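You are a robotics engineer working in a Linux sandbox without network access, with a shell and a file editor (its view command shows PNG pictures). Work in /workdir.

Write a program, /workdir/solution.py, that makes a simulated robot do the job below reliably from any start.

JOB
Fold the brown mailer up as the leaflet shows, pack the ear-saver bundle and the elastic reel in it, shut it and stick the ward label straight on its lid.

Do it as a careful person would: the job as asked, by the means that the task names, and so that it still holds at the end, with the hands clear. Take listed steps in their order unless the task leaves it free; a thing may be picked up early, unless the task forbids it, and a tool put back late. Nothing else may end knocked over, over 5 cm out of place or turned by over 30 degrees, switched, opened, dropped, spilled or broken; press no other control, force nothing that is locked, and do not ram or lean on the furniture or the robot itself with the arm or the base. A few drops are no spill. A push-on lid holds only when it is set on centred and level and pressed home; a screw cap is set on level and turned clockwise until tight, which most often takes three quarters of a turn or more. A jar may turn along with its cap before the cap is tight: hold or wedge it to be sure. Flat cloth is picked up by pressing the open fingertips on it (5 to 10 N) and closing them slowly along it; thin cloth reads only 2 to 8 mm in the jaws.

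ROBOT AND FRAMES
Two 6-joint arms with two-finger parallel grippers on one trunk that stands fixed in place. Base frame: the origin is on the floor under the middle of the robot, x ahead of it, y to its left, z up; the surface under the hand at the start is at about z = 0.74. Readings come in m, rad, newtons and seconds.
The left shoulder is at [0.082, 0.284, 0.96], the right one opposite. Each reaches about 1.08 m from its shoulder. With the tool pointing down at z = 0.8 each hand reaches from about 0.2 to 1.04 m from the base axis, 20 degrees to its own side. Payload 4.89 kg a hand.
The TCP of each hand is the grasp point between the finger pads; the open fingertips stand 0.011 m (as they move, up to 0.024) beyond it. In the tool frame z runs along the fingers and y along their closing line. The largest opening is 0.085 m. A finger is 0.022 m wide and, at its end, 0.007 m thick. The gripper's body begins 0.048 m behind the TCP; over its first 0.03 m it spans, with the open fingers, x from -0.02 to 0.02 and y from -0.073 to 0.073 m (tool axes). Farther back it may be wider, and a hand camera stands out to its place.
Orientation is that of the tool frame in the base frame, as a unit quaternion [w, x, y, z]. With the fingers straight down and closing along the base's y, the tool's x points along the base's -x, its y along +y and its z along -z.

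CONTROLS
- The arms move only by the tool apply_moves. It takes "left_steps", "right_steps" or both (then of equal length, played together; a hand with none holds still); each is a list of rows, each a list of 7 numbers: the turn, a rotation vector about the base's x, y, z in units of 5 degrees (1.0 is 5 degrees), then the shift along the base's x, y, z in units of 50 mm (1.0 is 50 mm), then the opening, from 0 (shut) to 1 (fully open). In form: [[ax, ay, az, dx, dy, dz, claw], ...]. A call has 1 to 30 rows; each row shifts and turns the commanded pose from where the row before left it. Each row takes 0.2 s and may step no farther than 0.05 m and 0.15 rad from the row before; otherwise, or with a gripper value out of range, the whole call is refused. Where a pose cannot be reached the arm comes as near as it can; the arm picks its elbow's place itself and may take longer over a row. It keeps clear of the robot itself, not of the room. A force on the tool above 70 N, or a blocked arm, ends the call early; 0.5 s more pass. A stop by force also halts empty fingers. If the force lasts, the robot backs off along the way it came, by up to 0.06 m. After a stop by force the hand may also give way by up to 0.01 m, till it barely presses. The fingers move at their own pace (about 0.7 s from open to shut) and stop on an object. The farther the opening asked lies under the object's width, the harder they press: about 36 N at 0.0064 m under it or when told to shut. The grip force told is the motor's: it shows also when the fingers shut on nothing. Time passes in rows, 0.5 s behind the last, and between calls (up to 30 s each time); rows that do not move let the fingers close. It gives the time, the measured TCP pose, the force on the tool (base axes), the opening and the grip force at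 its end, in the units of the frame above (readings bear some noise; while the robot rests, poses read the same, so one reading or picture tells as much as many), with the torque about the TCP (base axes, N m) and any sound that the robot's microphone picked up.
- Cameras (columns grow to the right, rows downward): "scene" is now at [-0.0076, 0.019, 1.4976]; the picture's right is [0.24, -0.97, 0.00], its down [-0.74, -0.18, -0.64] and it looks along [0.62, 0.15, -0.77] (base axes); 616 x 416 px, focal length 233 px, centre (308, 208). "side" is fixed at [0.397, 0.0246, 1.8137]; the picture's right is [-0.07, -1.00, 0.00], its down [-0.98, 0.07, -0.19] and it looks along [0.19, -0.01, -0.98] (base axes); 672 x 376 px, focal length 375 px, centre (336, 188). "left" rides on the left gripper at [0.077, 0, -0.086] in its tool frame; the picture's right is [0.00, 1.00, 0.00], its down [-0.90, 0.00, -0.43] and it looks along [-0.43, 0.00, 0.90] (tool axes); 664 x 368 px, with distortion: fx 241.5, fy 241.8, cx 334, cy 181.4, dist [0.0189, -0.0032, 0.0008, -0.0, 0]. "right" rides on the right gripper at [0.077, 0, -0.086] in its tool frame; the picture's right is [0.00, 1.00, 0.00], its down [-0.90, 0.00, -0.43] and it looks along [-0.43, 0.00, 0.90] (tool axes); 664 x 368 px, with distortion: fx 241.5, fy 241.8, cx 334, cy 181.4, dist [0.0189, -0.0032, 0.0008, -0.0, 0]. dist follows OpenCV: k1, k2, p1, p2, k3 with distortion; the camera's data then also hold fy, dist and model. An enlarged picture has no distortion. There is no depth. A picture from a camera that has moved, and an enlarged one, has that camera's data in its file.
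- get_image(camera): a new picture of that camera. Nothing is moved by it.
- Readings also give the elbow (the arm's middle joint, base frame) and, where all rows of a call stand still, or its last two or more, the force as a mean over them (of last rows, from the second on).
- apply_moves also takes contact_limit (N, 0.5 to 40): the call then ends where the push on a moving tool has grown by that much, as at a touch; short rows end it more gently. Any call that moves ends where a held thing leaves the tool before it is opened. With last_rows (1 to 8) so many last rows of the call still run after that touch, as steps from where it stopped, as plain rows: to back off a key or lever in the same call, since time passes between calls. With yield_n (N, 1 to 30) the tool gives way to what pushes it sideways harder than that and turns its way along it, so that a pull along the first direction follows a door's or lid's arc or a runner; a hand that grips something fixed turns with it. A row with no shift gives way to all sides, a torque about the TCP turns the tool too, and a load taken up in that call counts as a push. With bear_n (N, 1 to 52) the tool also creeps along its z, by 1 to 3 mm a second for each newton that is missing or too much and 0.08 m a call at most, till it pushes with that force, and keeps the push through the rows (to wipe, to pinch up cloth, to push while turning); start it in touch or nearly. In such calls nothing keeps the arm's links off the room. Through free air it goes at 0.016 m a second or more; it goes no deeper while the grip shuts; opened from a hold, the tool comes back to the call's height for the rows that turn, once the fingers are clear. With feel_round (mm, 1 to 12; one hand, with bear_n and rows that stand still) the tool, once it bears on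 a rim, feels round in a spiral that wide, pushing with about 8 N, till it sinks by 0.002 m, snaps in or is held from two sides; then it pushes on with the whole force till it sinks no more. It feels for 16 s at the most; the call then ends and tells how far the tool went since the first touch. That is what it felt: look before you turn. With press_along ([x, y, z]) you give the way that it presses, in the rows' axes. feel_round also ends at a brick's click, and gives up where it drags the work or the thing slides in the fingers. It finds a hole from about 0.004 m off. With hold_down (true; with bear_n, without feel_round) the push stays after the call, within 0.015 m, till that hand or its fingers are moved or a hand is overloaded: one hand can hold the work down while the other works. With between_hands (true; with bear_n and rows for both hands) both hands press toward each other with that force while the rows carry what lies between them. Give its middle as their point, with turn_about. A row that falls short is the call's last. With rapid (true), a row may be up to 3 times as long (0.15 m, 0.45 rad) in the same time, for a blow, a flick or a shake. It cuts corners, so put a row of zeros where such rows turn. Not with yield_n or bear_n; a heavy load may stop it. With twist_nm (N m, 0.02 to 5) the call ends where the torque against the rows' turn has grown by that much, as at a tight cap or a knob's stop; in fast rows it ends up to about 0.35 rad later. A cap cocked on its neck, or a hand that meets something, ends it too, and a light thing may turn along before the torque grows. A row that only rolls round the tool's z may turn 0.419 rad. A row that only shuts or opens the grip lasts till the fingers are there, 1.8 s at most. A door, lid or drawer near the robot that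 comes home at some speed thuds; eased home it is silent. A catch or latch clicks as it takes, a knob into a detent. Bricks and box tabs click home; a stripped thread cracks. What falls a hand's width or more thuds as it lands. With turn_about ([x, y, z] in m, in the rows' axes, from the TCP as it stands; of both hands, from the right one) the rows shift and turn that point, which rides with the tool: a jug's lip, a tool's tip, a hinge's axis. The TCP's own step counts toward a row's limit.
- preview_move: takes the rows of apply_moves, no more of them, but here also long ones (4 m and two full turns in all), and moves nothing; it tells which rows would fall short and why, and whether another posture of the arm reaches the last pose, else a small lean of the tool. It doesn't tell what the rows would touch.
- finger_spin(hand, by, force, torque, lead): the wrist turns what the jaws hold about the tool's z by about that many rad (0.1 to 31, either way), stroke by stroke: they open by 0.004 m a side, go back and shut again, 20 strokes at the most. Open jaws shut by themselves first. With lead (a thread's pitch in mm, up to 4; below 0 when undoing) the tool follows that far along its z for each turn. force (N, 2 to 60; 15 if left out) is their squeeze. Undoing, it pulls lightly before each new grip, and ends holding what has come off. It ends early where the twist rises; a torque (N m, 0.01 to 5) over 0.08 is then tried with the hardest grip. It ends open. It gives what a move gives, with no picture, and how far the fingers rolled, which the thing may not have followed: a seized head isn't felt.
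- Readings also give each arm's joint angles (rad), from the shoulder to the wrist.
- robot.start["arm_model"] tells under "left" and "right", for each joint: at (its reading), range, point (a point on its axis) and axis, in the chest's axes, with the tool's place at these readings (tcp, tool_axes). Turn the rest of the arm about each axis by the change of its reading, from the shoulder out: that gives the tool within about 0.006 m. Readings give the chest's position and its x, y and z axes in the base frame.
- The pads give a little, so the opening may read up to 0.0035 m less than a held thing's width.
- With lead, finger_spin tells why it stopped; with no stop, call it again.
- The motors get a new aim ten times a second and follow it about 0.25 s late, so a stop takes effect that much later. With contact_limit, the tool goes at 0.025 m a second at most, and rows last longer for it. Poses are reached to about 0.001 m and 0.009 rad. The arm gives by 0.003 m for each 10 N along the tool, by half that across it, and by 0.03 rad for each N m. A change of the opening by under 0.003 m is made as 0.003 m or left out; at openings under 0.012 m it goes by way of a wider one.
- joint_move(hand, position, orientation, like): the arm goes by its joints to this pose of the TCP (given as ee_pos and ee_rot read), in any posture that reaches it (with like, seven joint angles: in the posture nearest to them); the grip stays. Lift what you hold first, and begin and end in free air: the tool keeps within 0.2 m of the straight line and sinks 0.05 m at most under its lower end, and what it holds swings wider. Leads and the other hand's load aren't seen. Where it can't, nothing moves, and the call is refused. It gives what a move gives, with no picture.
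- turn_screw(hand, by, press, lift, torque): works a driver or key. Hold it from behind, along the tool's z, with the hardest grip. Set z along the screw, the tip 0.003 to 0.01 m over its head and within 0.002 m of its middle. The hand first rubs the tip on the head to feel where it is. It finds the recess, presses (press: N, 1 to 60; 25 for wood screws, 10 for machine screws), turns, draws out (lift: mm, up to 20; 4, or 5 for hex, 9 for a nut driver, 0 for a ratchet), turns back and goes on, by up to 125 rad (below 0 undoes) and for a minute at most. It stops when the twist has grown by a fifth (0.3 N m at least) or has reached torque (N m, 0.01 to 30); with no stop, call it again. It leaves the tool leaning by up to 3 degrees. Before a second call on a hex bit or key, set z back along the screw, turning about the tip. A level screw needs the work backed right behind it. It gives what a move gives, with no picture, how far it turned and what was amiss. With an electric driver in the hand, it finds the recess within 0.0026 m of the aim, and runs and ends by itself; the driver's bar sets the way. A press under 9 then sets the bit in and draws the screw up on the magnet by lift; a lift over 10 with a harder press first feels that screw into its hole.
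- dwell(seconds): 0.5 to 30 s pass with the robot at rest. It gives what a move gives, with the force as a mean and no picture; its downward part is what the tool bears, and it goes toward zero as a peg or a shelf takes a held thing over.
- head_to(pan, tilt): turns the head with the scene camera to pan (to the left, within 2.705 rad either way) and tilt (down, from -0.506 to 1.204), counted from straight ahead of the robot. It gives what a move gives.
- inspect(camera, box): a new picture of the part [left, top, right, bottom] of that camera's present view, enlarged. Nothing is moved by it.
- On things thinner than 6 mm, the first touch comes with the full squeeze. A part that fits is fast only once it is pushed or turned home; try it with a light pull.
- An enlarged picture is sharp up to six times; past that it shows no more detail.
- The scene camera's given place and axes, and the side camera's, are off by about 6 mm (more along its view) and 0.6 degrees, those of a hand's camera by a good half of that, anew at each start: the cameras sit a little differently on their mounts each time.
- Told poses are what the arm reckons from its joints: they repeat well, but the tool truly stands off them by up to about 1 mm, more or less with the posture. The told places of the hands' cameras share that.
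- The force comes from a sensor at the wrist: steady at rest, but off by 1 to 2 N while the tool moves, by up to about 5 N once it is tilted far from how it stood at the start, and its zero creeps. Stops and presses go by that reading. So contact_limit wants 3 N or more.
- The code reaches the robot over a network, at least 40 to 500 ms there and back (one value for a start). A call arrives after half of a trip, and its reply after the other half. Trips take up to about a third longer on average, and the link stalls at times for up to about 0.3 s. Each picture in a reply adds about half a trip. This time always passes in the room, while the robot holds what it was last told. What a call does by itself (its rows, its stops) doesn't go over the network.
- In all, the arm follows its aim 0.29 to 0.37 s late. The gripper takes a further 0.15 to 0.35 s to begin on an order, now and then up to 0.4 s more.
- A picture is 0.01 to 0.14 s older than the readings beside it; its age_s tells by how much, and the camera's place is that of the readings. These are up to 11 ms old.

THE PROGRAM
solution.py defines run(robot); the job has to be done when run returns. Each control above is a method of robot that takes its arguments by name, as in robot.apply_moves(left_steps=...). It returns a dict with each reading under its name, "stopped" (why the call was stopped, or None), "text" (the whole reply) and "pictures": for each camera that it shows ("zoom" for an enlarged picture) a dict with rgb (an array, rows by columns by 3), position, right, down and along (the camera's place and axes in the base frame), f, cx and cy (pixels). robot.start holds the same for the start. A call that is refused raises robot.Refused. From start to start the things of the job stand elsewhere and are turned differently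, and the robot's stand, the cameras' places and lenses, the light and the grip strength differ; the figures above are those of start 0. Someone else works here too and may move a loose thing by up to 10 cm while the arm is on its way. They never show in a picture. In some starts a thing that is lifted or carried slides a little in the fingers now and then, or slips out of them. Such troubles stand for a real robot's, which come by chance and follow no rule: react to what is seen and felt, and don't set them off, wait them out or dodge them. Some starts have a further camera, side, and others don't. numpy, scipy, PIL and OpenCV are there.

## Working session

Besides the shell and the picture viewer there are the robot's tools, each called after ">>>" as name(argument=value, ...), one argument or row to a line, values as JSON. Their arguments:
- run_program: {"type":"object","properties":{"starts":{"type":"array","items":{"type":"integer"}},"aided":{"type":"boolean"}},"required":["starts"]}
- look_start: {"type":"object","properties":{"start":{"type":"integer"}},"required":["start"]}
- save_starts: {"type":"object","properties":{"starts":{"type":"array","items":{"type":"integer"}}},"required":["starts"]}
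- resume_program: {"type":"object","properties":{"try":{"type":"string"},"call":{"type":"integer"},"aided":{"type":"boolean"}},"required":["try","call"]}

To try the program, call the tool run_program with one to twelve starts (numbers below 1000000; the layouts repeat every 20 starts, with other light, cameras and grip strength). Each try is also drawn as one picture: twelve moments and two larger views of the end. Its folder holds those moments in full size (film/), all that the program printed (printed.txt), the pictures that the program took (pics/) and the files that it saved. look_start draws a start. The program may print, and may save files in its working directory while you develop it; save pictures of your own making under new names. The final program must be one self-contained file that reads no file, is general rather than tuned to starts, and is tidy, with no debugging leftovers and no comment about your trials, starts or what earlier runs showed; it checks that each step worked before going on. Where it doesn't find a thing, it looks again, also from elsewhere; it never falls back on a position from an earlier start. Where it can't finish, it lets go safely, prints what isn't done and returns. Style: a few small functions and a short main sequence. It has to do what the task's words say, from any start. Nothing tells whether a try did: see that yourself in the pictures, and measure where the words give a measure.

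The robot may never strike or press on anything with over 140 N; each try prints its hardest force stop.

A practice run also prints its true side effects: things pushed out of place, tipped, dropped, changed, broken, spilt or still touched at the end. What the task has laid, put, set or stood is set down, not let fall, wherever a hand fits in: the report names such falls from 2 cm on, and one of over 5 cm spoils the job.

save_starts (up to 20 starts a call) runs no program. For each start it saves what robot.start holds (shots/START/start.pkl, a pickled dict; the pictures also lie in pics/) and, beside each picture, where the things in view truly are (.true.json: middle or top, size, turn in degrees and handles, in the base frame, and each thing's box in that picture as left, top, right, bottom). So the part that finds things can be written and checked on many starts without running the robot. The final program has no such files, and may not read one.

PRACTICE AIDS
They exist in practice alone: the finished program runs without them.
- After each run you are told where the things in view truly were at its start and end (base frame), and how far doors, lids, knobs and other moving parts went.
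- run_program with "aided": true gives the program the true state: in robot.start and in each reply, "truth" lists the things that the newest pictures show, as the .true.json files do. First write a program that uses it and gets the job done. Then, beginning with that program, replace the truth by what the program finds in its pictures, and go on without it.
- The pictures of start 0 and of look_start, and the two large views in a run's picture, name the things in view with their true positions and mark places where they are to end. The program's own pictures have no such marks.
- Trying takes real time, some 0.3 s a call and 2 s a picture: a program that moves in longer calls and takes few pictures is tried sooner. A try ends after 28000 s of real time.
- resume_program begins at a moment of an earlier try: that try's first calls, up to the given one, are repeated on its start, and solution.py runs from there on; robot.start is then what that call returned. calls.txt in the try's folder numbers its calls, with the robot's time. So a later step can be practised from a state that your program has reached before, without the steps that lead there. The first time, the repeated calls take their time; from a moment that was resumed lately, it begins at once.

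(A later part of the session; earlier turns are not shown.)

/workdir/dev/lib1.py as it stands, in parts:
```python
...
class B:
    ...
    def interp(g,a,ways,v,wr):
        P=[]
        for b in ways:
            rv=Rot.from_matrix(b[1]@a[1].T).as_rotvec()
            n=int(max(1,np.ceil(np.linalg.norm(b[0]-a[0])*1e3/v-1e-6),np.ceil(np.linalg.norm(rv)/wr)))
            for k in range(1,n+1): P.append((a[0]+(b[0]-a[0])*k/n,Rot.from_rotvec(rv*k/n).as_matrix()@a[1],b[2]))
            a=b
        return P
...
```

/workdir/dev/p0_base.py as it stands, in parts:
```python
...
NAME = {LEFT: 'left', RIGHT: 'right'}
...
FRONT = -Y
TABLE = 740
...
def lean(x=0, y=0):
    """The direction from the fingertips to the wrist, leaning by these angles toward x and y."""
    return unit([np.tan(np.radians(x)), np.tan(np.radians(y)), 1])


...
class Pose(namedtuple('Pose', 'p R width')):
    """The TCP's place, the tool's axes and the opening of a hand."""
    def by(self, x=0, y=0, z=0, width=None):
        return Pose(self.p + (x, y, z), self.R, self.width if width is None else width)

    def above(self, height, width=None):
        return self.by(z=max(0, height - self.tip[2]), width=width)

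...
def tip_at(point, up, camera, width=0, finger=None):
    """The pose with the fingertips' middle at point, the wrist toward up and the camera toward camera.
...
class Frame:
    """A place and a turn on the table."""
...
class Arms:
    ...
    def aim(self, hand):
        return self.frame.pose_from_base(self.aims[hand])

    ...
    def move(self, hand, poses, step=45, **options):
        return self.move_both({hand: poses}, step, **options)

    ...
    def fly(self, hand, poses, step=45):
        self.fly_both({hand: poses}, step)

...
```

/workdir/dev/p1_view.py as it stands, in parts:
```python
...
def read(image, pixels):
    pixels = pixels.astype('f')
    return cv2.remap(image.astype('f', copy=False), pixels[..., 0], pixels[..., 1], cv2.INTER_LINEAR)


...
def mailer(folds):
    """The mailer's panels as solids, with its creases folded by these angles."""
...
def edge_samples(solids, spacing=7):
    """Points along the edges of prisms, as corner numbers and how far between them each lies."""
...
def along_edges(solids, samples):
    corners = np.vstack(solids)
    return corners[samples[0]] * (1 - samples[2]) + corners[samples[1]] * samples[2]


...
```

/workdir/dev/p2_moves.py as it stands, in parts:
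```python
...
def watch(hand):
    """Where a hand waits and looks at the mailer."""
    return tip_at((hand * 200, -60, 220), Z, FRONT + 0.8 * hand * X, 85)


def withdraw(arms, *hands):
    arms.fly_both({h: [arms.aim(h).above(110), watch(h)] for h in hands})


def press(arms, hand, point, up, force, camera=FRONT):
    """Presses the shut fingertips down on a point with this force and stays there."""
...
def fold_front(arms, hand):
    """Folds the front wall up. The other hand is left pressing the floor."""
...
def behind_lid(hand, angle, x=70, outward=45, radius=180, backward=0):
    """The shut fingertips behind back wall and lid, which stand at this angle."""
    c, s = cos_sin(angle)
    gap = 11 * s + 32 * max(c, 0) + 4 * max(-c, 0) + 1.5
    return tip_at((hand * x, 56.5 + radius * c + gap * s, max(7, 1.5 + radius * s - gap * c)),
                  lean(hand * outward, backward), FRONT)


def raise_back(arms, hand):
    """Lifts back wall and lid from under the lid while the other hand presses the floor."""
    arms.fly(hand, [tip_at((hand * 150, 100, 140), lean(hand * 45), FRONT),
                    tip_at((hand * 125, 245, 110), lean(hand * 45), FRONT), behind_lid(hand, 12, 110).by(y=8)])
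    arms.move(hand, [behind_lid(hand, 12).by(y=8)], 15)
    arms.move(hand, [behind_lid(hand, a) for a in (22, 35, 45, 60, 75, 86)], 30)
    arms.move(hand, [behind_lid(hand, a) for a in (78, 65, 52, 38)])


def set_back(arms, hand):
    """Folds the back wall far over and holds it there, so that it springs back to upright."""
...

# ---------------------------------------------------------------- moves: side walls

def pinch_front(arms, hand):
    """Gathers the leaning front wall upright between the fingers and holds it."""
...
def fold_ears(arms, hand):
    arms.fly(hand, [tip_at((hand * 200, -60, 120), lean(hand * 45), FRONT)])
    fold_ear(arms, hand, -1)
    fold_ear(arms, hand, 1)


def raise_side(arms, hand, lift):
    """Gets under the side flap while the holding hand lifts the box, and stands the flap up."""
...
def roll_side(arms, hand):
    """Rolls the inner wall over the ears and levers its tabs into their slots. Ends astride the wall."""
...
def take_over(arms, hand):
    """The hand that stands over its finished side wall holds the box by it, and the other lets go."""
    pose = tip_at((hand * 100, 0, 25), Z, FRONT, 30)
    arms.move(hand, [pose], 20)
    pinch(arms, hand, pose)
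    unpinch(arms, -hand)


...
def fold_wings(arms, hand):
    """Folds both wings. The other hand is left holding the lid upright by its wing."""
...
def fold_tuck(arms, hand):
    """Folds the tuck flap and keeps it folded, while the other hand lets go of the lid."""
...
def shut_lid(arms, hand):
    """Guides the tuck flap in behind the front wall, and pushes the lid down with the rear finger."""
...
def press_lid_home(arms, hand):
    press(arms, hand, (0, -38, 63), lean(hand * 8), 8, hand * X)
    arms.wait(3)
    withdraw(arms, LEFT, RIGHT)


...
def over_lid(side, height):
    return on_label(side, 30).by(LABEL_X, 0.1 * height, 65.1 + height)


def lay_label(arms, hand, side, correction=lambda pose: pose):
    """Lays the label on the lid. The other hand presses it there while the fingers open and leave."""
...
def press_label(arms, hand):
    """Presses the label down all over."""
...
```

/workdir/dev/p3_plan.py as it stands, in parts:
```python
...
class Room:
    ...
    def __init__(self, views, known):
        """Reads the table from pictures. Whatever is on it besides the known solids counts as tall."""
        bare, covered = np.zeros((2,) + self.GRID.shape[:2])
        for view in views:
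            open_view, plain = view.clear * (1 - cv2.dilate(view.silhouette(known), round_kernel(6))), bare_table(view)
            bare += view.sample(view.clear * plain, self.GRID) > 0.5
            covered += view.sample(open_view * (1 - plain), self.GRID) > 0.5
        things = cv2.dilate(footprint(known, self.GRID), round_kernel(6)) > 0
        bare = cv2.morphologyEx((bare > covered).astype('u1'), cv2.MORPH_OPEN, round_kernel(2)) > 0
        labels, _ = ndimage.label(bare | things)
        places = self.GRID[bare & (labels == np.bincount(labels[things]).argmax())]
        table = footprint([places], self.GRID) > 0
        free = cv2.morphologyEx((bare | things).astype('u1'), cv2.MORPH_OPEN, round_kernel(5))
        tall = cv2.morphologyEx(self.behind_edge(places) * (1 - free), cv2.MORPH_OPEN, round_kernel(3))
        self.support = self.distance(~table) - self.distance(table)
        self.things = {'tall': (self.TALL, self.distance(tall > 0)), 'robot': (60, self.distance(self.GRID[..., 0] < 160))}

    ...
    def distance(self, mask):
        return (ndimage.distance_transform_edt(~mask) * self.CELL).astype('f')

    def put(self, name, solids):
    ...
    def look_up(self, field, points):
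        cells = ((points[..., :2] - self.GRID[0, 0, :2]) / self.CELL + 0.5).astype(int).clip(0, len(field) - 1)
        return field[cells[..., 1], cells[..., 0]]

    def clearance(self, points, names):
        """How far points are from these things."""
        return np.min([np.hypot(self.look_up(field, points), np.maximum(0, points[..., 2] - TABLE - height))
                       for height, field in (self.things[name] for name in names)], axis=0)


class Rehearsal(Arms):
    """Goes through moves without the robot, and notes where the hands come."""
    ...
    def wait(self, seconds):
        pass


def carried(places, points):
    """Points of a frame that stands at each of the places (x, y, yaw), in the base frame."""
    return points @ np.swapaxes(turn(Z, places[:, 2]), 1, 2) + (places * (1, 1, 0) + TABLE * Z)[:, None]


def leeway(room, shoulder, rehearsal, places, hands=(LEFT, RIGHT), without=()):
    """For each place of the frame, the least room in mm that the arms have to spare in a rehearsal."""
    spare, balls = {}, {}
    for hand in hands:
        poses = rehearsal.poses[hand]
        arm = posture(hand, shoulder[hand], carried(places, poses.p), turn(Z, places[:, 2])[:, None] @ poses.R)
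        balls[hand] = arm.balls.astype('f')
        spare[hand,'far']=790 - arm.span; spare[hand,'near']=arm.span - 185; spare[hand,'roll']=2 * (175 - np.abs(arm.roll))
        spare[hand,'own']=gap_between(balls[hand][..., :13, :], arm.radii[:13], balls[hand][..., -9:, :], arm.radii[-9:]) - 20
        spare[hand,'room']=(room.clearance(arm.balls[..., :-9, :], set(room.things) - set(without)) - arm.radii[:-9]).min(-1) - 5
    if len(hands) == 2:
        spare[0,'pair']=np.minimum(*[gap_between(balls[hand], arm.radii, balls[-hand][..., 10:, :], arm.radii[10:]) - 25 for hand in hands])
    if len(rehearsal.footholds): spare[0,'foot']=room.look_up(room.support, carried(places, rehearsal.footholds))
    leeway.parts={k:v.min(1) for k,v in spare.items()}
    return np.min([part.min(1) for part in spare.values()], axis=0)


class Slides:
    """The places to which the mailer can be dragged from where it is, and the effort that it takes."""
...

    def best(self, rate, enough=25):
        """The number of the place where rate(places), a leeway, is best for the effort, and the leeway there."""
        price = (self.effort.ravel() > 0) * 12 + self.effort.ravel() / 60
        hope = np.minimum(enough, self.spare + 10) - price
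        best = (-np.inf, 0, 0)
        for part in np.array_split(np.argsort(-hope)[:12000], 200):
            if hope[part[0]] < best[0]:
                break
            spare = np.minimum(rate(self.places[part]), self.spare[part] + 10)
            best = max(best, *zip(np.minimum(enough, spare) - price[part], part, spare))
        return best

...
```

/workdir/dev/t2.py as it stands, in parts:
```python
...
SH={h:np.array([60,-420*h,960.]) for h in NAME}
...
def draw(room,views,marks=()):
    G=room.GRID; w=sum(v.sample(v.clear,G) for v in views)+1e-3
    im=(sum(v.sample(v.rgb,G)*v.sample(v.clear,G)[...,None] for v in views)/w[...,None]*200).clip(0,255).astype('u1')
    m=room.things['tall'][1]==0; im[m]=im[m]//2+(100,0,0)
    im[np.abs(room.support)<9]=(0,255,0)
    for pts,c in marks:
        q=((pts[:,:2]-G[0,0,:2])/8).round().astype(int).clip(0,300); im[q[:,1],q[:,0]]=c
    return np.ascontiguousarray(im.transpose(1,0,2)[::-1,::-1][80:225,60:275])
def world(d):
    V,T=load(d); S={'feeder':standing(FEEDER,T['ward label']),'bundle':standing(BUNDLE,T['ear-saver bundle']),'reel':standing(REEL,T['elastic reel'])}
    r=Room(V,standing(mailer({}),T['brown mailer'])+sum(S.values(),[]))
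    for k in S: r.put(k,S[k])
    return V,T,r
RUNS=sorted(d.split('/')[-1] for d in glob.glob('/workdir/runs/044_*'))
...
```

View /tmp/a.png

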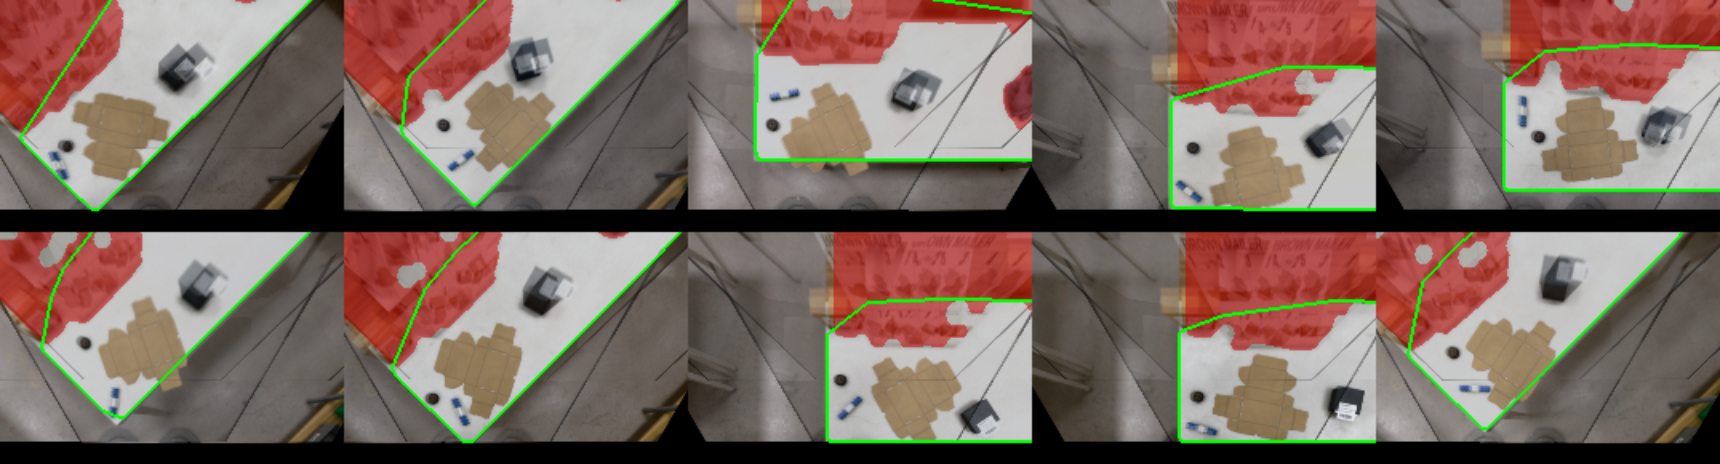

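```bash
cd /workdir; cat > dev/t3.py <<'E'
exec(open('/workdir/dev/t2.py').read().split("if __name__")[0])
def walls(a,h): fold_front(a,h); raise_back(a,h); set_back(a,h)
def sides(a,h):
    pinch_front(a,-h); fold_ears(a,h); raise_side(a,h,45); roll_side(a,h); take_over(a,h); fold_ears(a,-h); raise_side(a,-h,30); roll_side(a,-h)
def close(a,h): fold_wings(a,h); fold_tuck(a,h); shut_lid(a,h); press_lid_home(a,h)
def label(a,hs):
    h,s=hs; a.fly(h,[over_lid(s,90)]); lay_label(a,h,s); press_label(a,-h)
UP={'front':70,'back':85}; BOX={'front':90,'back':90,**{(n,s):90 for n in('front ear','back ear','outer wall','wall top','inner wall') for s in NAME}}
SHUT={**BOX,'lid':90,'tuck':90,('wing',1):100,('wing',-1):100}
PH={'walls':(walls,(1,-1),{}),'sides':(sides,(-1,1),UP),'close':(close,(-1,1),BOX),'label':(label,((1,1),(1,-1)),SHUT)}
RH={k:{o:Rehearsal(lambda a:f(a,o)) for o in os} for k,(f,os,_) in PH.items()}
def why(r,reh,pl):
    m=leeway(r,SH,reh,pl[None])[0]; k=min(leeway.parts,key=lambda k:leeway.parts[k][0]); return f"{m:.0f}{' LR'[{0:0,-1:1,1:2}[k[0]]]}{k[1]}"
if __name__=='__main__':
  print({k:[len(x.poses[1].p) for x in v.values()] for k,v in RH.items()})
  for d in RUNS:
    V,T,r=world(d); pl=T['brown mailer']; t0=time.time(); print(d[-2:],pl,end=' ')
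    for k,(f,os,folds) in PH.items():
        S=Slides(r,Frame(*pl),mailer(folds))
        (sc,n,sp),o=max((S.best(lambda p:leeway(r,SH,RH[k][o],p)),o) for o in os)
        pl=S.places[n]; print('|',k[0],o,pl if S.effort.flat[n] else '=','e%.0f s%.0f'%(S.effort.flat[n],S.spare[n]),why(r,RH[k][o],pl),end=' ')
    print('t%.0f'%(time.time()-t0),flush=True)
E
timeout 570 python dev/t3.py 2>&1 | cut -c1-260
```

```text
{'walls': [63, 63], 'sides': [63, 63], 'close': [60, 60], 'label': [28, 36]}
40 [655. 120.  78.] | w 1 [519.  47. 250.] e491 s40 27 pair | s 1 [576. -32. 273.] e62 s34 33Lroom | c 1 = e0 s34 34Lroom | l (1, 1) = e0 s34 61Rroom t40
41 [ 607. -133.  -45.] | w 1 [ 539. -133. -120.] e801 s18 29Lroom | s -1 [ 633. -264.  -82.] e198 s18 21Lfar | c 1 = e0 s18 29Lroom | l (1, -1) [ 633. -191.  -98.] e61 s57 26Lfar t50
42 [617. -36.  25.] | w -1 [626. -33. -88.] e316 s32 24 foot | s 1 [546. -46. -95.] e81 s80 26Lroom | c 1 = e0 s80 77Rroom | l (1, 1) = e0 s80 41Rroom t20
43 [ 332. -404.  -76.] | w -1 [ 411. -245.  -98.] e381 s0 10Lroom | s 1 [ 451. -138.  -84.] e601 s16 19Lroom | c 1 = e0 s25 57Rroom | l (1, -1) [ 512.  -58. -106.] e273 s25 28 pair t78
46 [ 487. -344.  -83.] | w -1 [ 467. -271.  -98.] e122 s16 15 pair | s -1 [ 447. -224.  -83.] e61 s57 29Lroom | c 1 = e0 s59 42Rroll | l (1, 1) [ 414. -153. -120.] e102 s32 32Rnear t39
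47 [704. -59.  20.] | w 1 [ 598.   -3. -100.] e335 s32 25Lroom | s 1 [637. -76. -85.] e61 s51 26Lroom | c 1 = e0 s51 72Lroom | l (1, 1) = e0 s51 91Rnear t39
50 [573. -20. -17.] | w 1 [558. -17. -84.] e219 s29 27Rroom | s 1 [ 579. -143.  -77.] e122 s74 28Lroom | c 1 = e0 s74 61Lroom | l (1, -1) [ 599. -143.  -77.] e20 s85 25Rnear t37
51 [ 409. -354. -150.] | w 1 [ 474. -187. -128.] e684 s0 15Lroom | s -1 [ 566. -104. -105.] e350 s31 17Rnear | c 1 = e0 s0 24Rroom | l (1, 1) [ 611. -112. -120.] e157 s25 32Rroom t81
53 [ 359. -420. -101.] | w 1 [ 470. -257. -131.] e550 s0 12Lfar | s 1 [ 539. -200. -101.] e83 s42 26Lroom | c 1 = e0 s32 24Rroom | l (1, 1) [ 543. -188. -116.] e40 s36 26Rnear t63
56 [596.  -5. -34.] | w 1 [ 615.  -14. -102.] e255 s33 34 foot | s 1 [675. -93. -79.] e62 s62 27Lroom | c 1 = e0 s62 41Lroom | l (1, 1) = e0 s62 62Lfar t32
```

```bash
cd /workdir; sed -i 's/    leeway.parts={k:v.min(1) for k,v in spare.items()}/    leeway.parts={k:v.min(1) for k,v in spare.items()}; leeway.full=spare/' dev/p3_plan.py; cat > dev/t4.py <<'E'
exec(open('/workdir/dev/t3.py').read().split("\nif __name__")[0])
def detail(r,reh,pl,lim=10):
    leeway(r,SH,reh,np.array(pl,float)[None]); o=[]
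    for k,v in leeway.full.items():
        if v.min()<lim:
            i=v[0].argmin(); t=lambda h:','.join('%.0f'%x for x in Pose(*(a[i] for a in reh.poses[h])).tip)
            o.append(f"{' LR'[k[0]*(k[0]>0)*2+(k[0]<0)]}{k[1]}{v.min():.0f}@"+('' if k[1]=='foot' else t(k[0]) if k[0] else t(-1)+'/'+t(1)))
    return ' '.join(o)
if __name__=='__main__':
  for d,pls in (('044_start41',[(607,-133,-45),(600,-100,-65)]),('044_start56',[(596,-5,-34),(561,-1,-65)]),('044_start53',[(359,-420,-101),(430,-400,-90)])):
    V,T,r=world(d)
    for pl in pls:
        print(d[-2:],pl)
        for k in('walls','sides'):
            for o in RH[k]: print('  ',k,o,detail(r,RH[k][o],pl))
E
python dev/t4.py | cut -c1-200
```

```text
41 (607, -133, -45)
   walls 1 Rfar-97@125,245,110 Rroom-14@83,248,7  foot-23@
   walls -1  pair-25@-0,-83,103/55,100,-17  foot-23@
   sides -1 Lroom-9@-178,85,31 Rfar-9@141,124,20 Rroom-19@141,124,20  pair9@-100,-0,19/110,0,12
   sides 1 Lroom-9@-178,85,31 Rfar-9@141,124,20 Rroom-19@141,124,20  pair-36@-45,-56,28/110,-0,12
41 (600, -100, -65)
   walls 1 Lroom-17@-195,0,-22 Rfar-21@125,245,110 Rroom-27@115,247,41
   walls -1 Lroom-42@-83,248,7  pair8@-0,-83,103/55,100,-17
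   sides -1 Lroom-25@-249,-20,5
   sides 1 Lroom-25@-249,-20,5
56 (596, -5, -34)
   walls 1 Rfar-158@125,245,110 Rroom-0@115,247,41  foot-40@
   walls -1 Lroom9@-83,248,7  pair-24@-0,-83,103/55,100,-17  foot-40@
   sides -1 Lnear-13@-231,-11,59 Lroom-24@-129,80,16 Rfar-69@141,124,20 Rroom8@249,-20,5  pair9@-100,-0,19/110,0,12
   sides 1 Lnear-13@-231,-11,59 Lroom-24@-129,80,16 Rfar-69@141,124,20 Rroom8@249,-20,5  pair-35@-45,-56,28/110,-0,12
56 (561, -1, -65)
   walls 1 Lroom-15@-195,0,-22 Rfar0@125,245,110  foot-57@
   walls -1  foot-57@
   sides -1 Lnear-15@-178,-85,31 Lroom-17@-125,-34,16
   sides 1 Lnear-15@-178,-85,31 Lroom-17@-125,-34,16
53 (359, -420, -101)
   walls 1 Rnear-116@50,-49,53 Rroll-2@50,-65,103 Rown-112@50,-70,63 Rroom-50@33,-129,57  pair-69@-28,16,-12/126,-66,173  foot8@
   walls -1 Lfar-57@-0,-83,103 Lroom-7@-115,247,41 Rnear-19@28,16,-12 Rown1@28,16,-12  pair-123@-50,-81,26/28,16,12  foot8@
   sides -1 Lroom-9@-249,-20,5 Rnear-51@45,-56,28 Rown-26@45,-56,28 Rroom2@132,-85,16  pair7@-70,-0,89/45,-56,28
   sides 1 Lroom-9@-249,-20,5 Rnear-18@110,-0,12 Rown4@110,-0,12 Rroom2@132,-85,16  pair-11@-45,-56,28/110,-0,12
53 (430, -400, -90)
   walls 1 Lroom-17@-195,0,-22 Rnear-173@50,-92,14 Rown-114@50,-81,26 Rroom-47@125,245,110
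   walls -1 Lfar-54@-0,-83,103 Lroom-27@-83,248,7  pair-92@-50,-117,53/55,100,-17
   sides -1 Lroom-17@-249,-20,5 Rroom-11@249,-20,5
   sides 1 Lroom-17@-249,-20,5 Rroom-11@249,-20,5  pair-14@-45,-56,28/110,-0,12
```

```bash
cd /workdir; python - <<'E'
s=open('dev/p2_moves.py').read()
i=s.index('def raise_back'); j=s.index('# ---------------------------------------------------------------- moves: side walls')
s=s[:i]+'''def fold_back(arms, hand):
    """Lifts the lid from below and holds the back wall far over, so that it springs back to upright."""
    def at(angle):
        return behind_lid(hand, angle, np.interp(angle, (130, 145), (70, 45)), np.interp(angle, (130, 145), (45, 28)),
                          np.interp(angle, (88, 105, 125), (180, 110, 56)), np.interp(angle, (70, 95), (0, 15)))

    press(arms, -hand, (-hand * 195, 0, 3), lean(-hand * 20), 38)
    arms.fly(hand, [arms.aim(hand).above(70), tip_at((hand * 170, 60, 140), lean(hand * 40), FRONT),
                    tip_at((hand * 175, 235, 110), lean(hand * 35), FRONT), behind_lid(hand, 12, 125).by(y=8, z=20)])
    arms.move(hand, [at(12).by(y=8)], 15)
    arms.move(hand, [at(a) for a in (22, 35, 45, 60, 75, 88, 105, 125, 135, 145, 156, 166)], 25)
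    arms.wait(18)
    arms.fly(hand, [at(a) for a in (145, 130, 115, 100, 88)] + [behind_lid(hand, 84, 130, backward=10)], 40)
    arms.fly(hand, [tip_at((hand * 215, 70, 190), lean(hand * 35), FRONT), watch(hand)])
    withdraw(arms, -hand)


'''+s[j:]
open('dev/p2_moves.py','w').write(s)
s=open('dev/p3_plan.py').read()
s=s.replace('''        self.support = self.distance(~table) - self.distance(table)
''','''        self.support = self.distance(~table)
''').replace('''        return (ndimage.distance_transform_edt(~mask) * self.CELL).astype('f')
''','''        """How far each cell lies outside the mask; below zero inside it."""
        return ((ndimage.distance_transform_edt(~mask) - ndimage.distance_transform_edt(mask)) * self.CELL).astype('f')
''').replace('''        return np.min([np.hypot(self.look_up(field, points), np.maximum(0, points[..., 2] - TABLE - height))
                       for height, field in (self.things[name] for name in names)], axis=0)
''','''        gaps = []
        for height, field in map(self.things.get, names):
            aside, over = self.look_up(field, points), points[..., 2] - TABLE - height
            gaps.append(np.where(over > 0, np.hypot(np.maximum(aside, 0), over), aside))
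        return np.min(gaps, axis=0)
''').replace('enough=25','enough=18')
open('dev/p3_plan.py','w').write(s)
E
sed -i "s/raise_back(a,h); set_back(a,h)/fold_back(a,-h)/" dev/t3.py; sed -i "s/\[1\]==0; im/[1]<0; im/" dev/t2.py; timeout 570 python dev/t3.py 2>&1 | cut -c1-260
```

```text
{'walls': [61, 61], 'sides': [63, 63], 'close': [60, 60], 'label': [28, 36]}
40 [655. 120.  78.] | w 1 [593.  93. -42.] e340 s29 18Rroom | s 1 [557.   1. -80.] e124 s51 23Lroom | c 1 = e0 s51 86Rroom | l (1, 1) = e0 s51 60Rroom t49
41 [ 607. -133.  -45.] | w 1 [ 647. -133.  -45.] e136 s8 11 foot | s -1 [ 619. -203.  -60.] e82 s64 20Lroom | c 1 = e0 s68 29Rfar | l (1, 1) = e0 s68 16Lfar t34
42 [617. -36.  25.] | w 1 [579. -78. -20.] e123 s32 19 pair | s 1 [547. -19. -80.] e164 s80 20Lroom | c 1 = e0 s80 41Rroom | l (1, 1) = e0 s80 48Rroom t31
43 [ 332. -404.  -76.] | w -1 [ 412. -258. -106.] e407 s-8 2Lroom | s 1 [ 451. -138.  -84.] e655 s16 19Lroom | c 1 = e0 s25 57Rroom | l (1, 1) [ 401. -201. -128.] e279 s29 18Rown t78
46 [ 487. -344.  -83.] | w -1 [ 467. -271.  -98.] e122 s16 15 pair | s -1 [ 427. -264.  -83.] e41 s80 19Rnear | c 1 = e0 s90 34Rroll | l (1, 1) [ 414. -153. -120.] e103 s32 32Rnear t26
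47 [704. -59.  20.] | w -1 [ 598.   -3. -100.] e335 s32 25Rroom | s 1 [597. -30. -92.] e20 s51 21Lroom | c 1 = e0 s51 34Lroom | l (1, 1) = e0 s51 75Rroom t23
50 [573. -20. -17.] | w 1 [587. -58. -24.] e40 s34 26Lroom | s 1 [ 579. -143.  -77.] e145 s74 28Lroom | c 1 = e0 s74 61Lroom | l (1, -1) [ 599. -143.  -77.] e20 s85 25Rnear t17
51 [ 409. -354. -150.] | w -1 [ 406. -284. -105.] e1044 s-8 -5Rnear | s -1 [ 566. -104. -105.] e712 s31 17Rnear | c 1 [ 524. -251.  -98.] e292 s35 22Rroom | l (1, 1) [ 568. -198. -112.] e46 s29 23Rnear t63
53 [ 359. -420. -101.] | w -1 [ 450. -277. -131.] e633 s-16 -17Rnear | s 1 [ 539. -220. -101.] e104 s41 21Lroom | c 1 = e0 s33 13Rroom | l (1, 1) [ 563. -208. -116.] e40 s69 25Rnear t53
56 [596.  -5. -34.] | w -1 [614. -20. -94.] e234 s29 18 foot | s 1 [634. -87. -86.] e61 s34 18Lroom | c 1 = e0 s34 34Lroom | l (1, 1) = e0 s34 84Rnear t19
```

```bash
cd /workdir
cat > dev/t5.py <<'E'
exec(open('/workdir/dev/t4.py').read().split("\nif __name__")[0])
for d in('044_start53','044_start43','044_start51'):
    V,T,r=world(d); P=np.array([(x,y,a) for x in range(300,560,20) for y in range(-560,-280,20) for a in np.arange(-75,1,7.5)],float)
    o=along_edges(mailer({}),edge_samples(mailer({}),25)); c=r.clearance(carried(P,o),r.things).min(1); P=P[c>0]
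    m=np.concatenate([leeway(r,SH,RH['walls'][1],p) for p in np.array_split(P,20)])
    for i in np.argsort(-m)[[0,6]]: print(d[-2:],P[i],'%.0f'%m[i],detail(r,RH['walls'][1],P[i],15))
E
python dev/t5.py | cut -c1-220
```

```text
53 [ 400. -480.  -68.] -65 Rnear-65@50,-92,14 Rroll-10@50,-47,103 Rown-39@50,-92,14 Rroom6@195,-0,-22  pair-59@-200,-60,220/200,-60,220
53 [ 380. -500.  -68.] -74 Rnear-61@0,-132,33 Rroll-9@0,-132,33 Rown-36@0,-132,33 Rroom-15@195,-0,-22  pair-74@-200,-60,220/200,-60,220
43 [ 440. -380.  -52.] -38 Lroom-14@-111,248,22 Rnear-37@50,-92,14 Rroll-10@50,-81,26 Rown-14@50,-92,14 Rroom6@195,-0,-22  pair-38@-200,-60,220/200,-30,171
43 [ 420. -360.  -45.] -62 Lroom1@-70,237,36 Rnear-35@50,-92,14 Rroll-7@50,-47,103 Rown-13@50,-92,14 Rroom9@195,-0,-22  pair-62@-200,-60,220/200,-30,171
51 [ 440. -340.  -45.] -43 Lroom-14@-111,248,22 Rnear-25@50,-92,14 Rroll-10@50,-81,26 Rown-3@50,-92,14 Rroom-7@195,-0,-22  pair-43@-200,-60,220/200,-10,138
51 [ 400. -440.  -60.] -65 Rnear-65@50,-92,14 Rroll-8@50,-49,53 Rown-39@50,-92,14 Rroom12@50,-92,14  pair-64@-200,-60,220/200,-60,220
```

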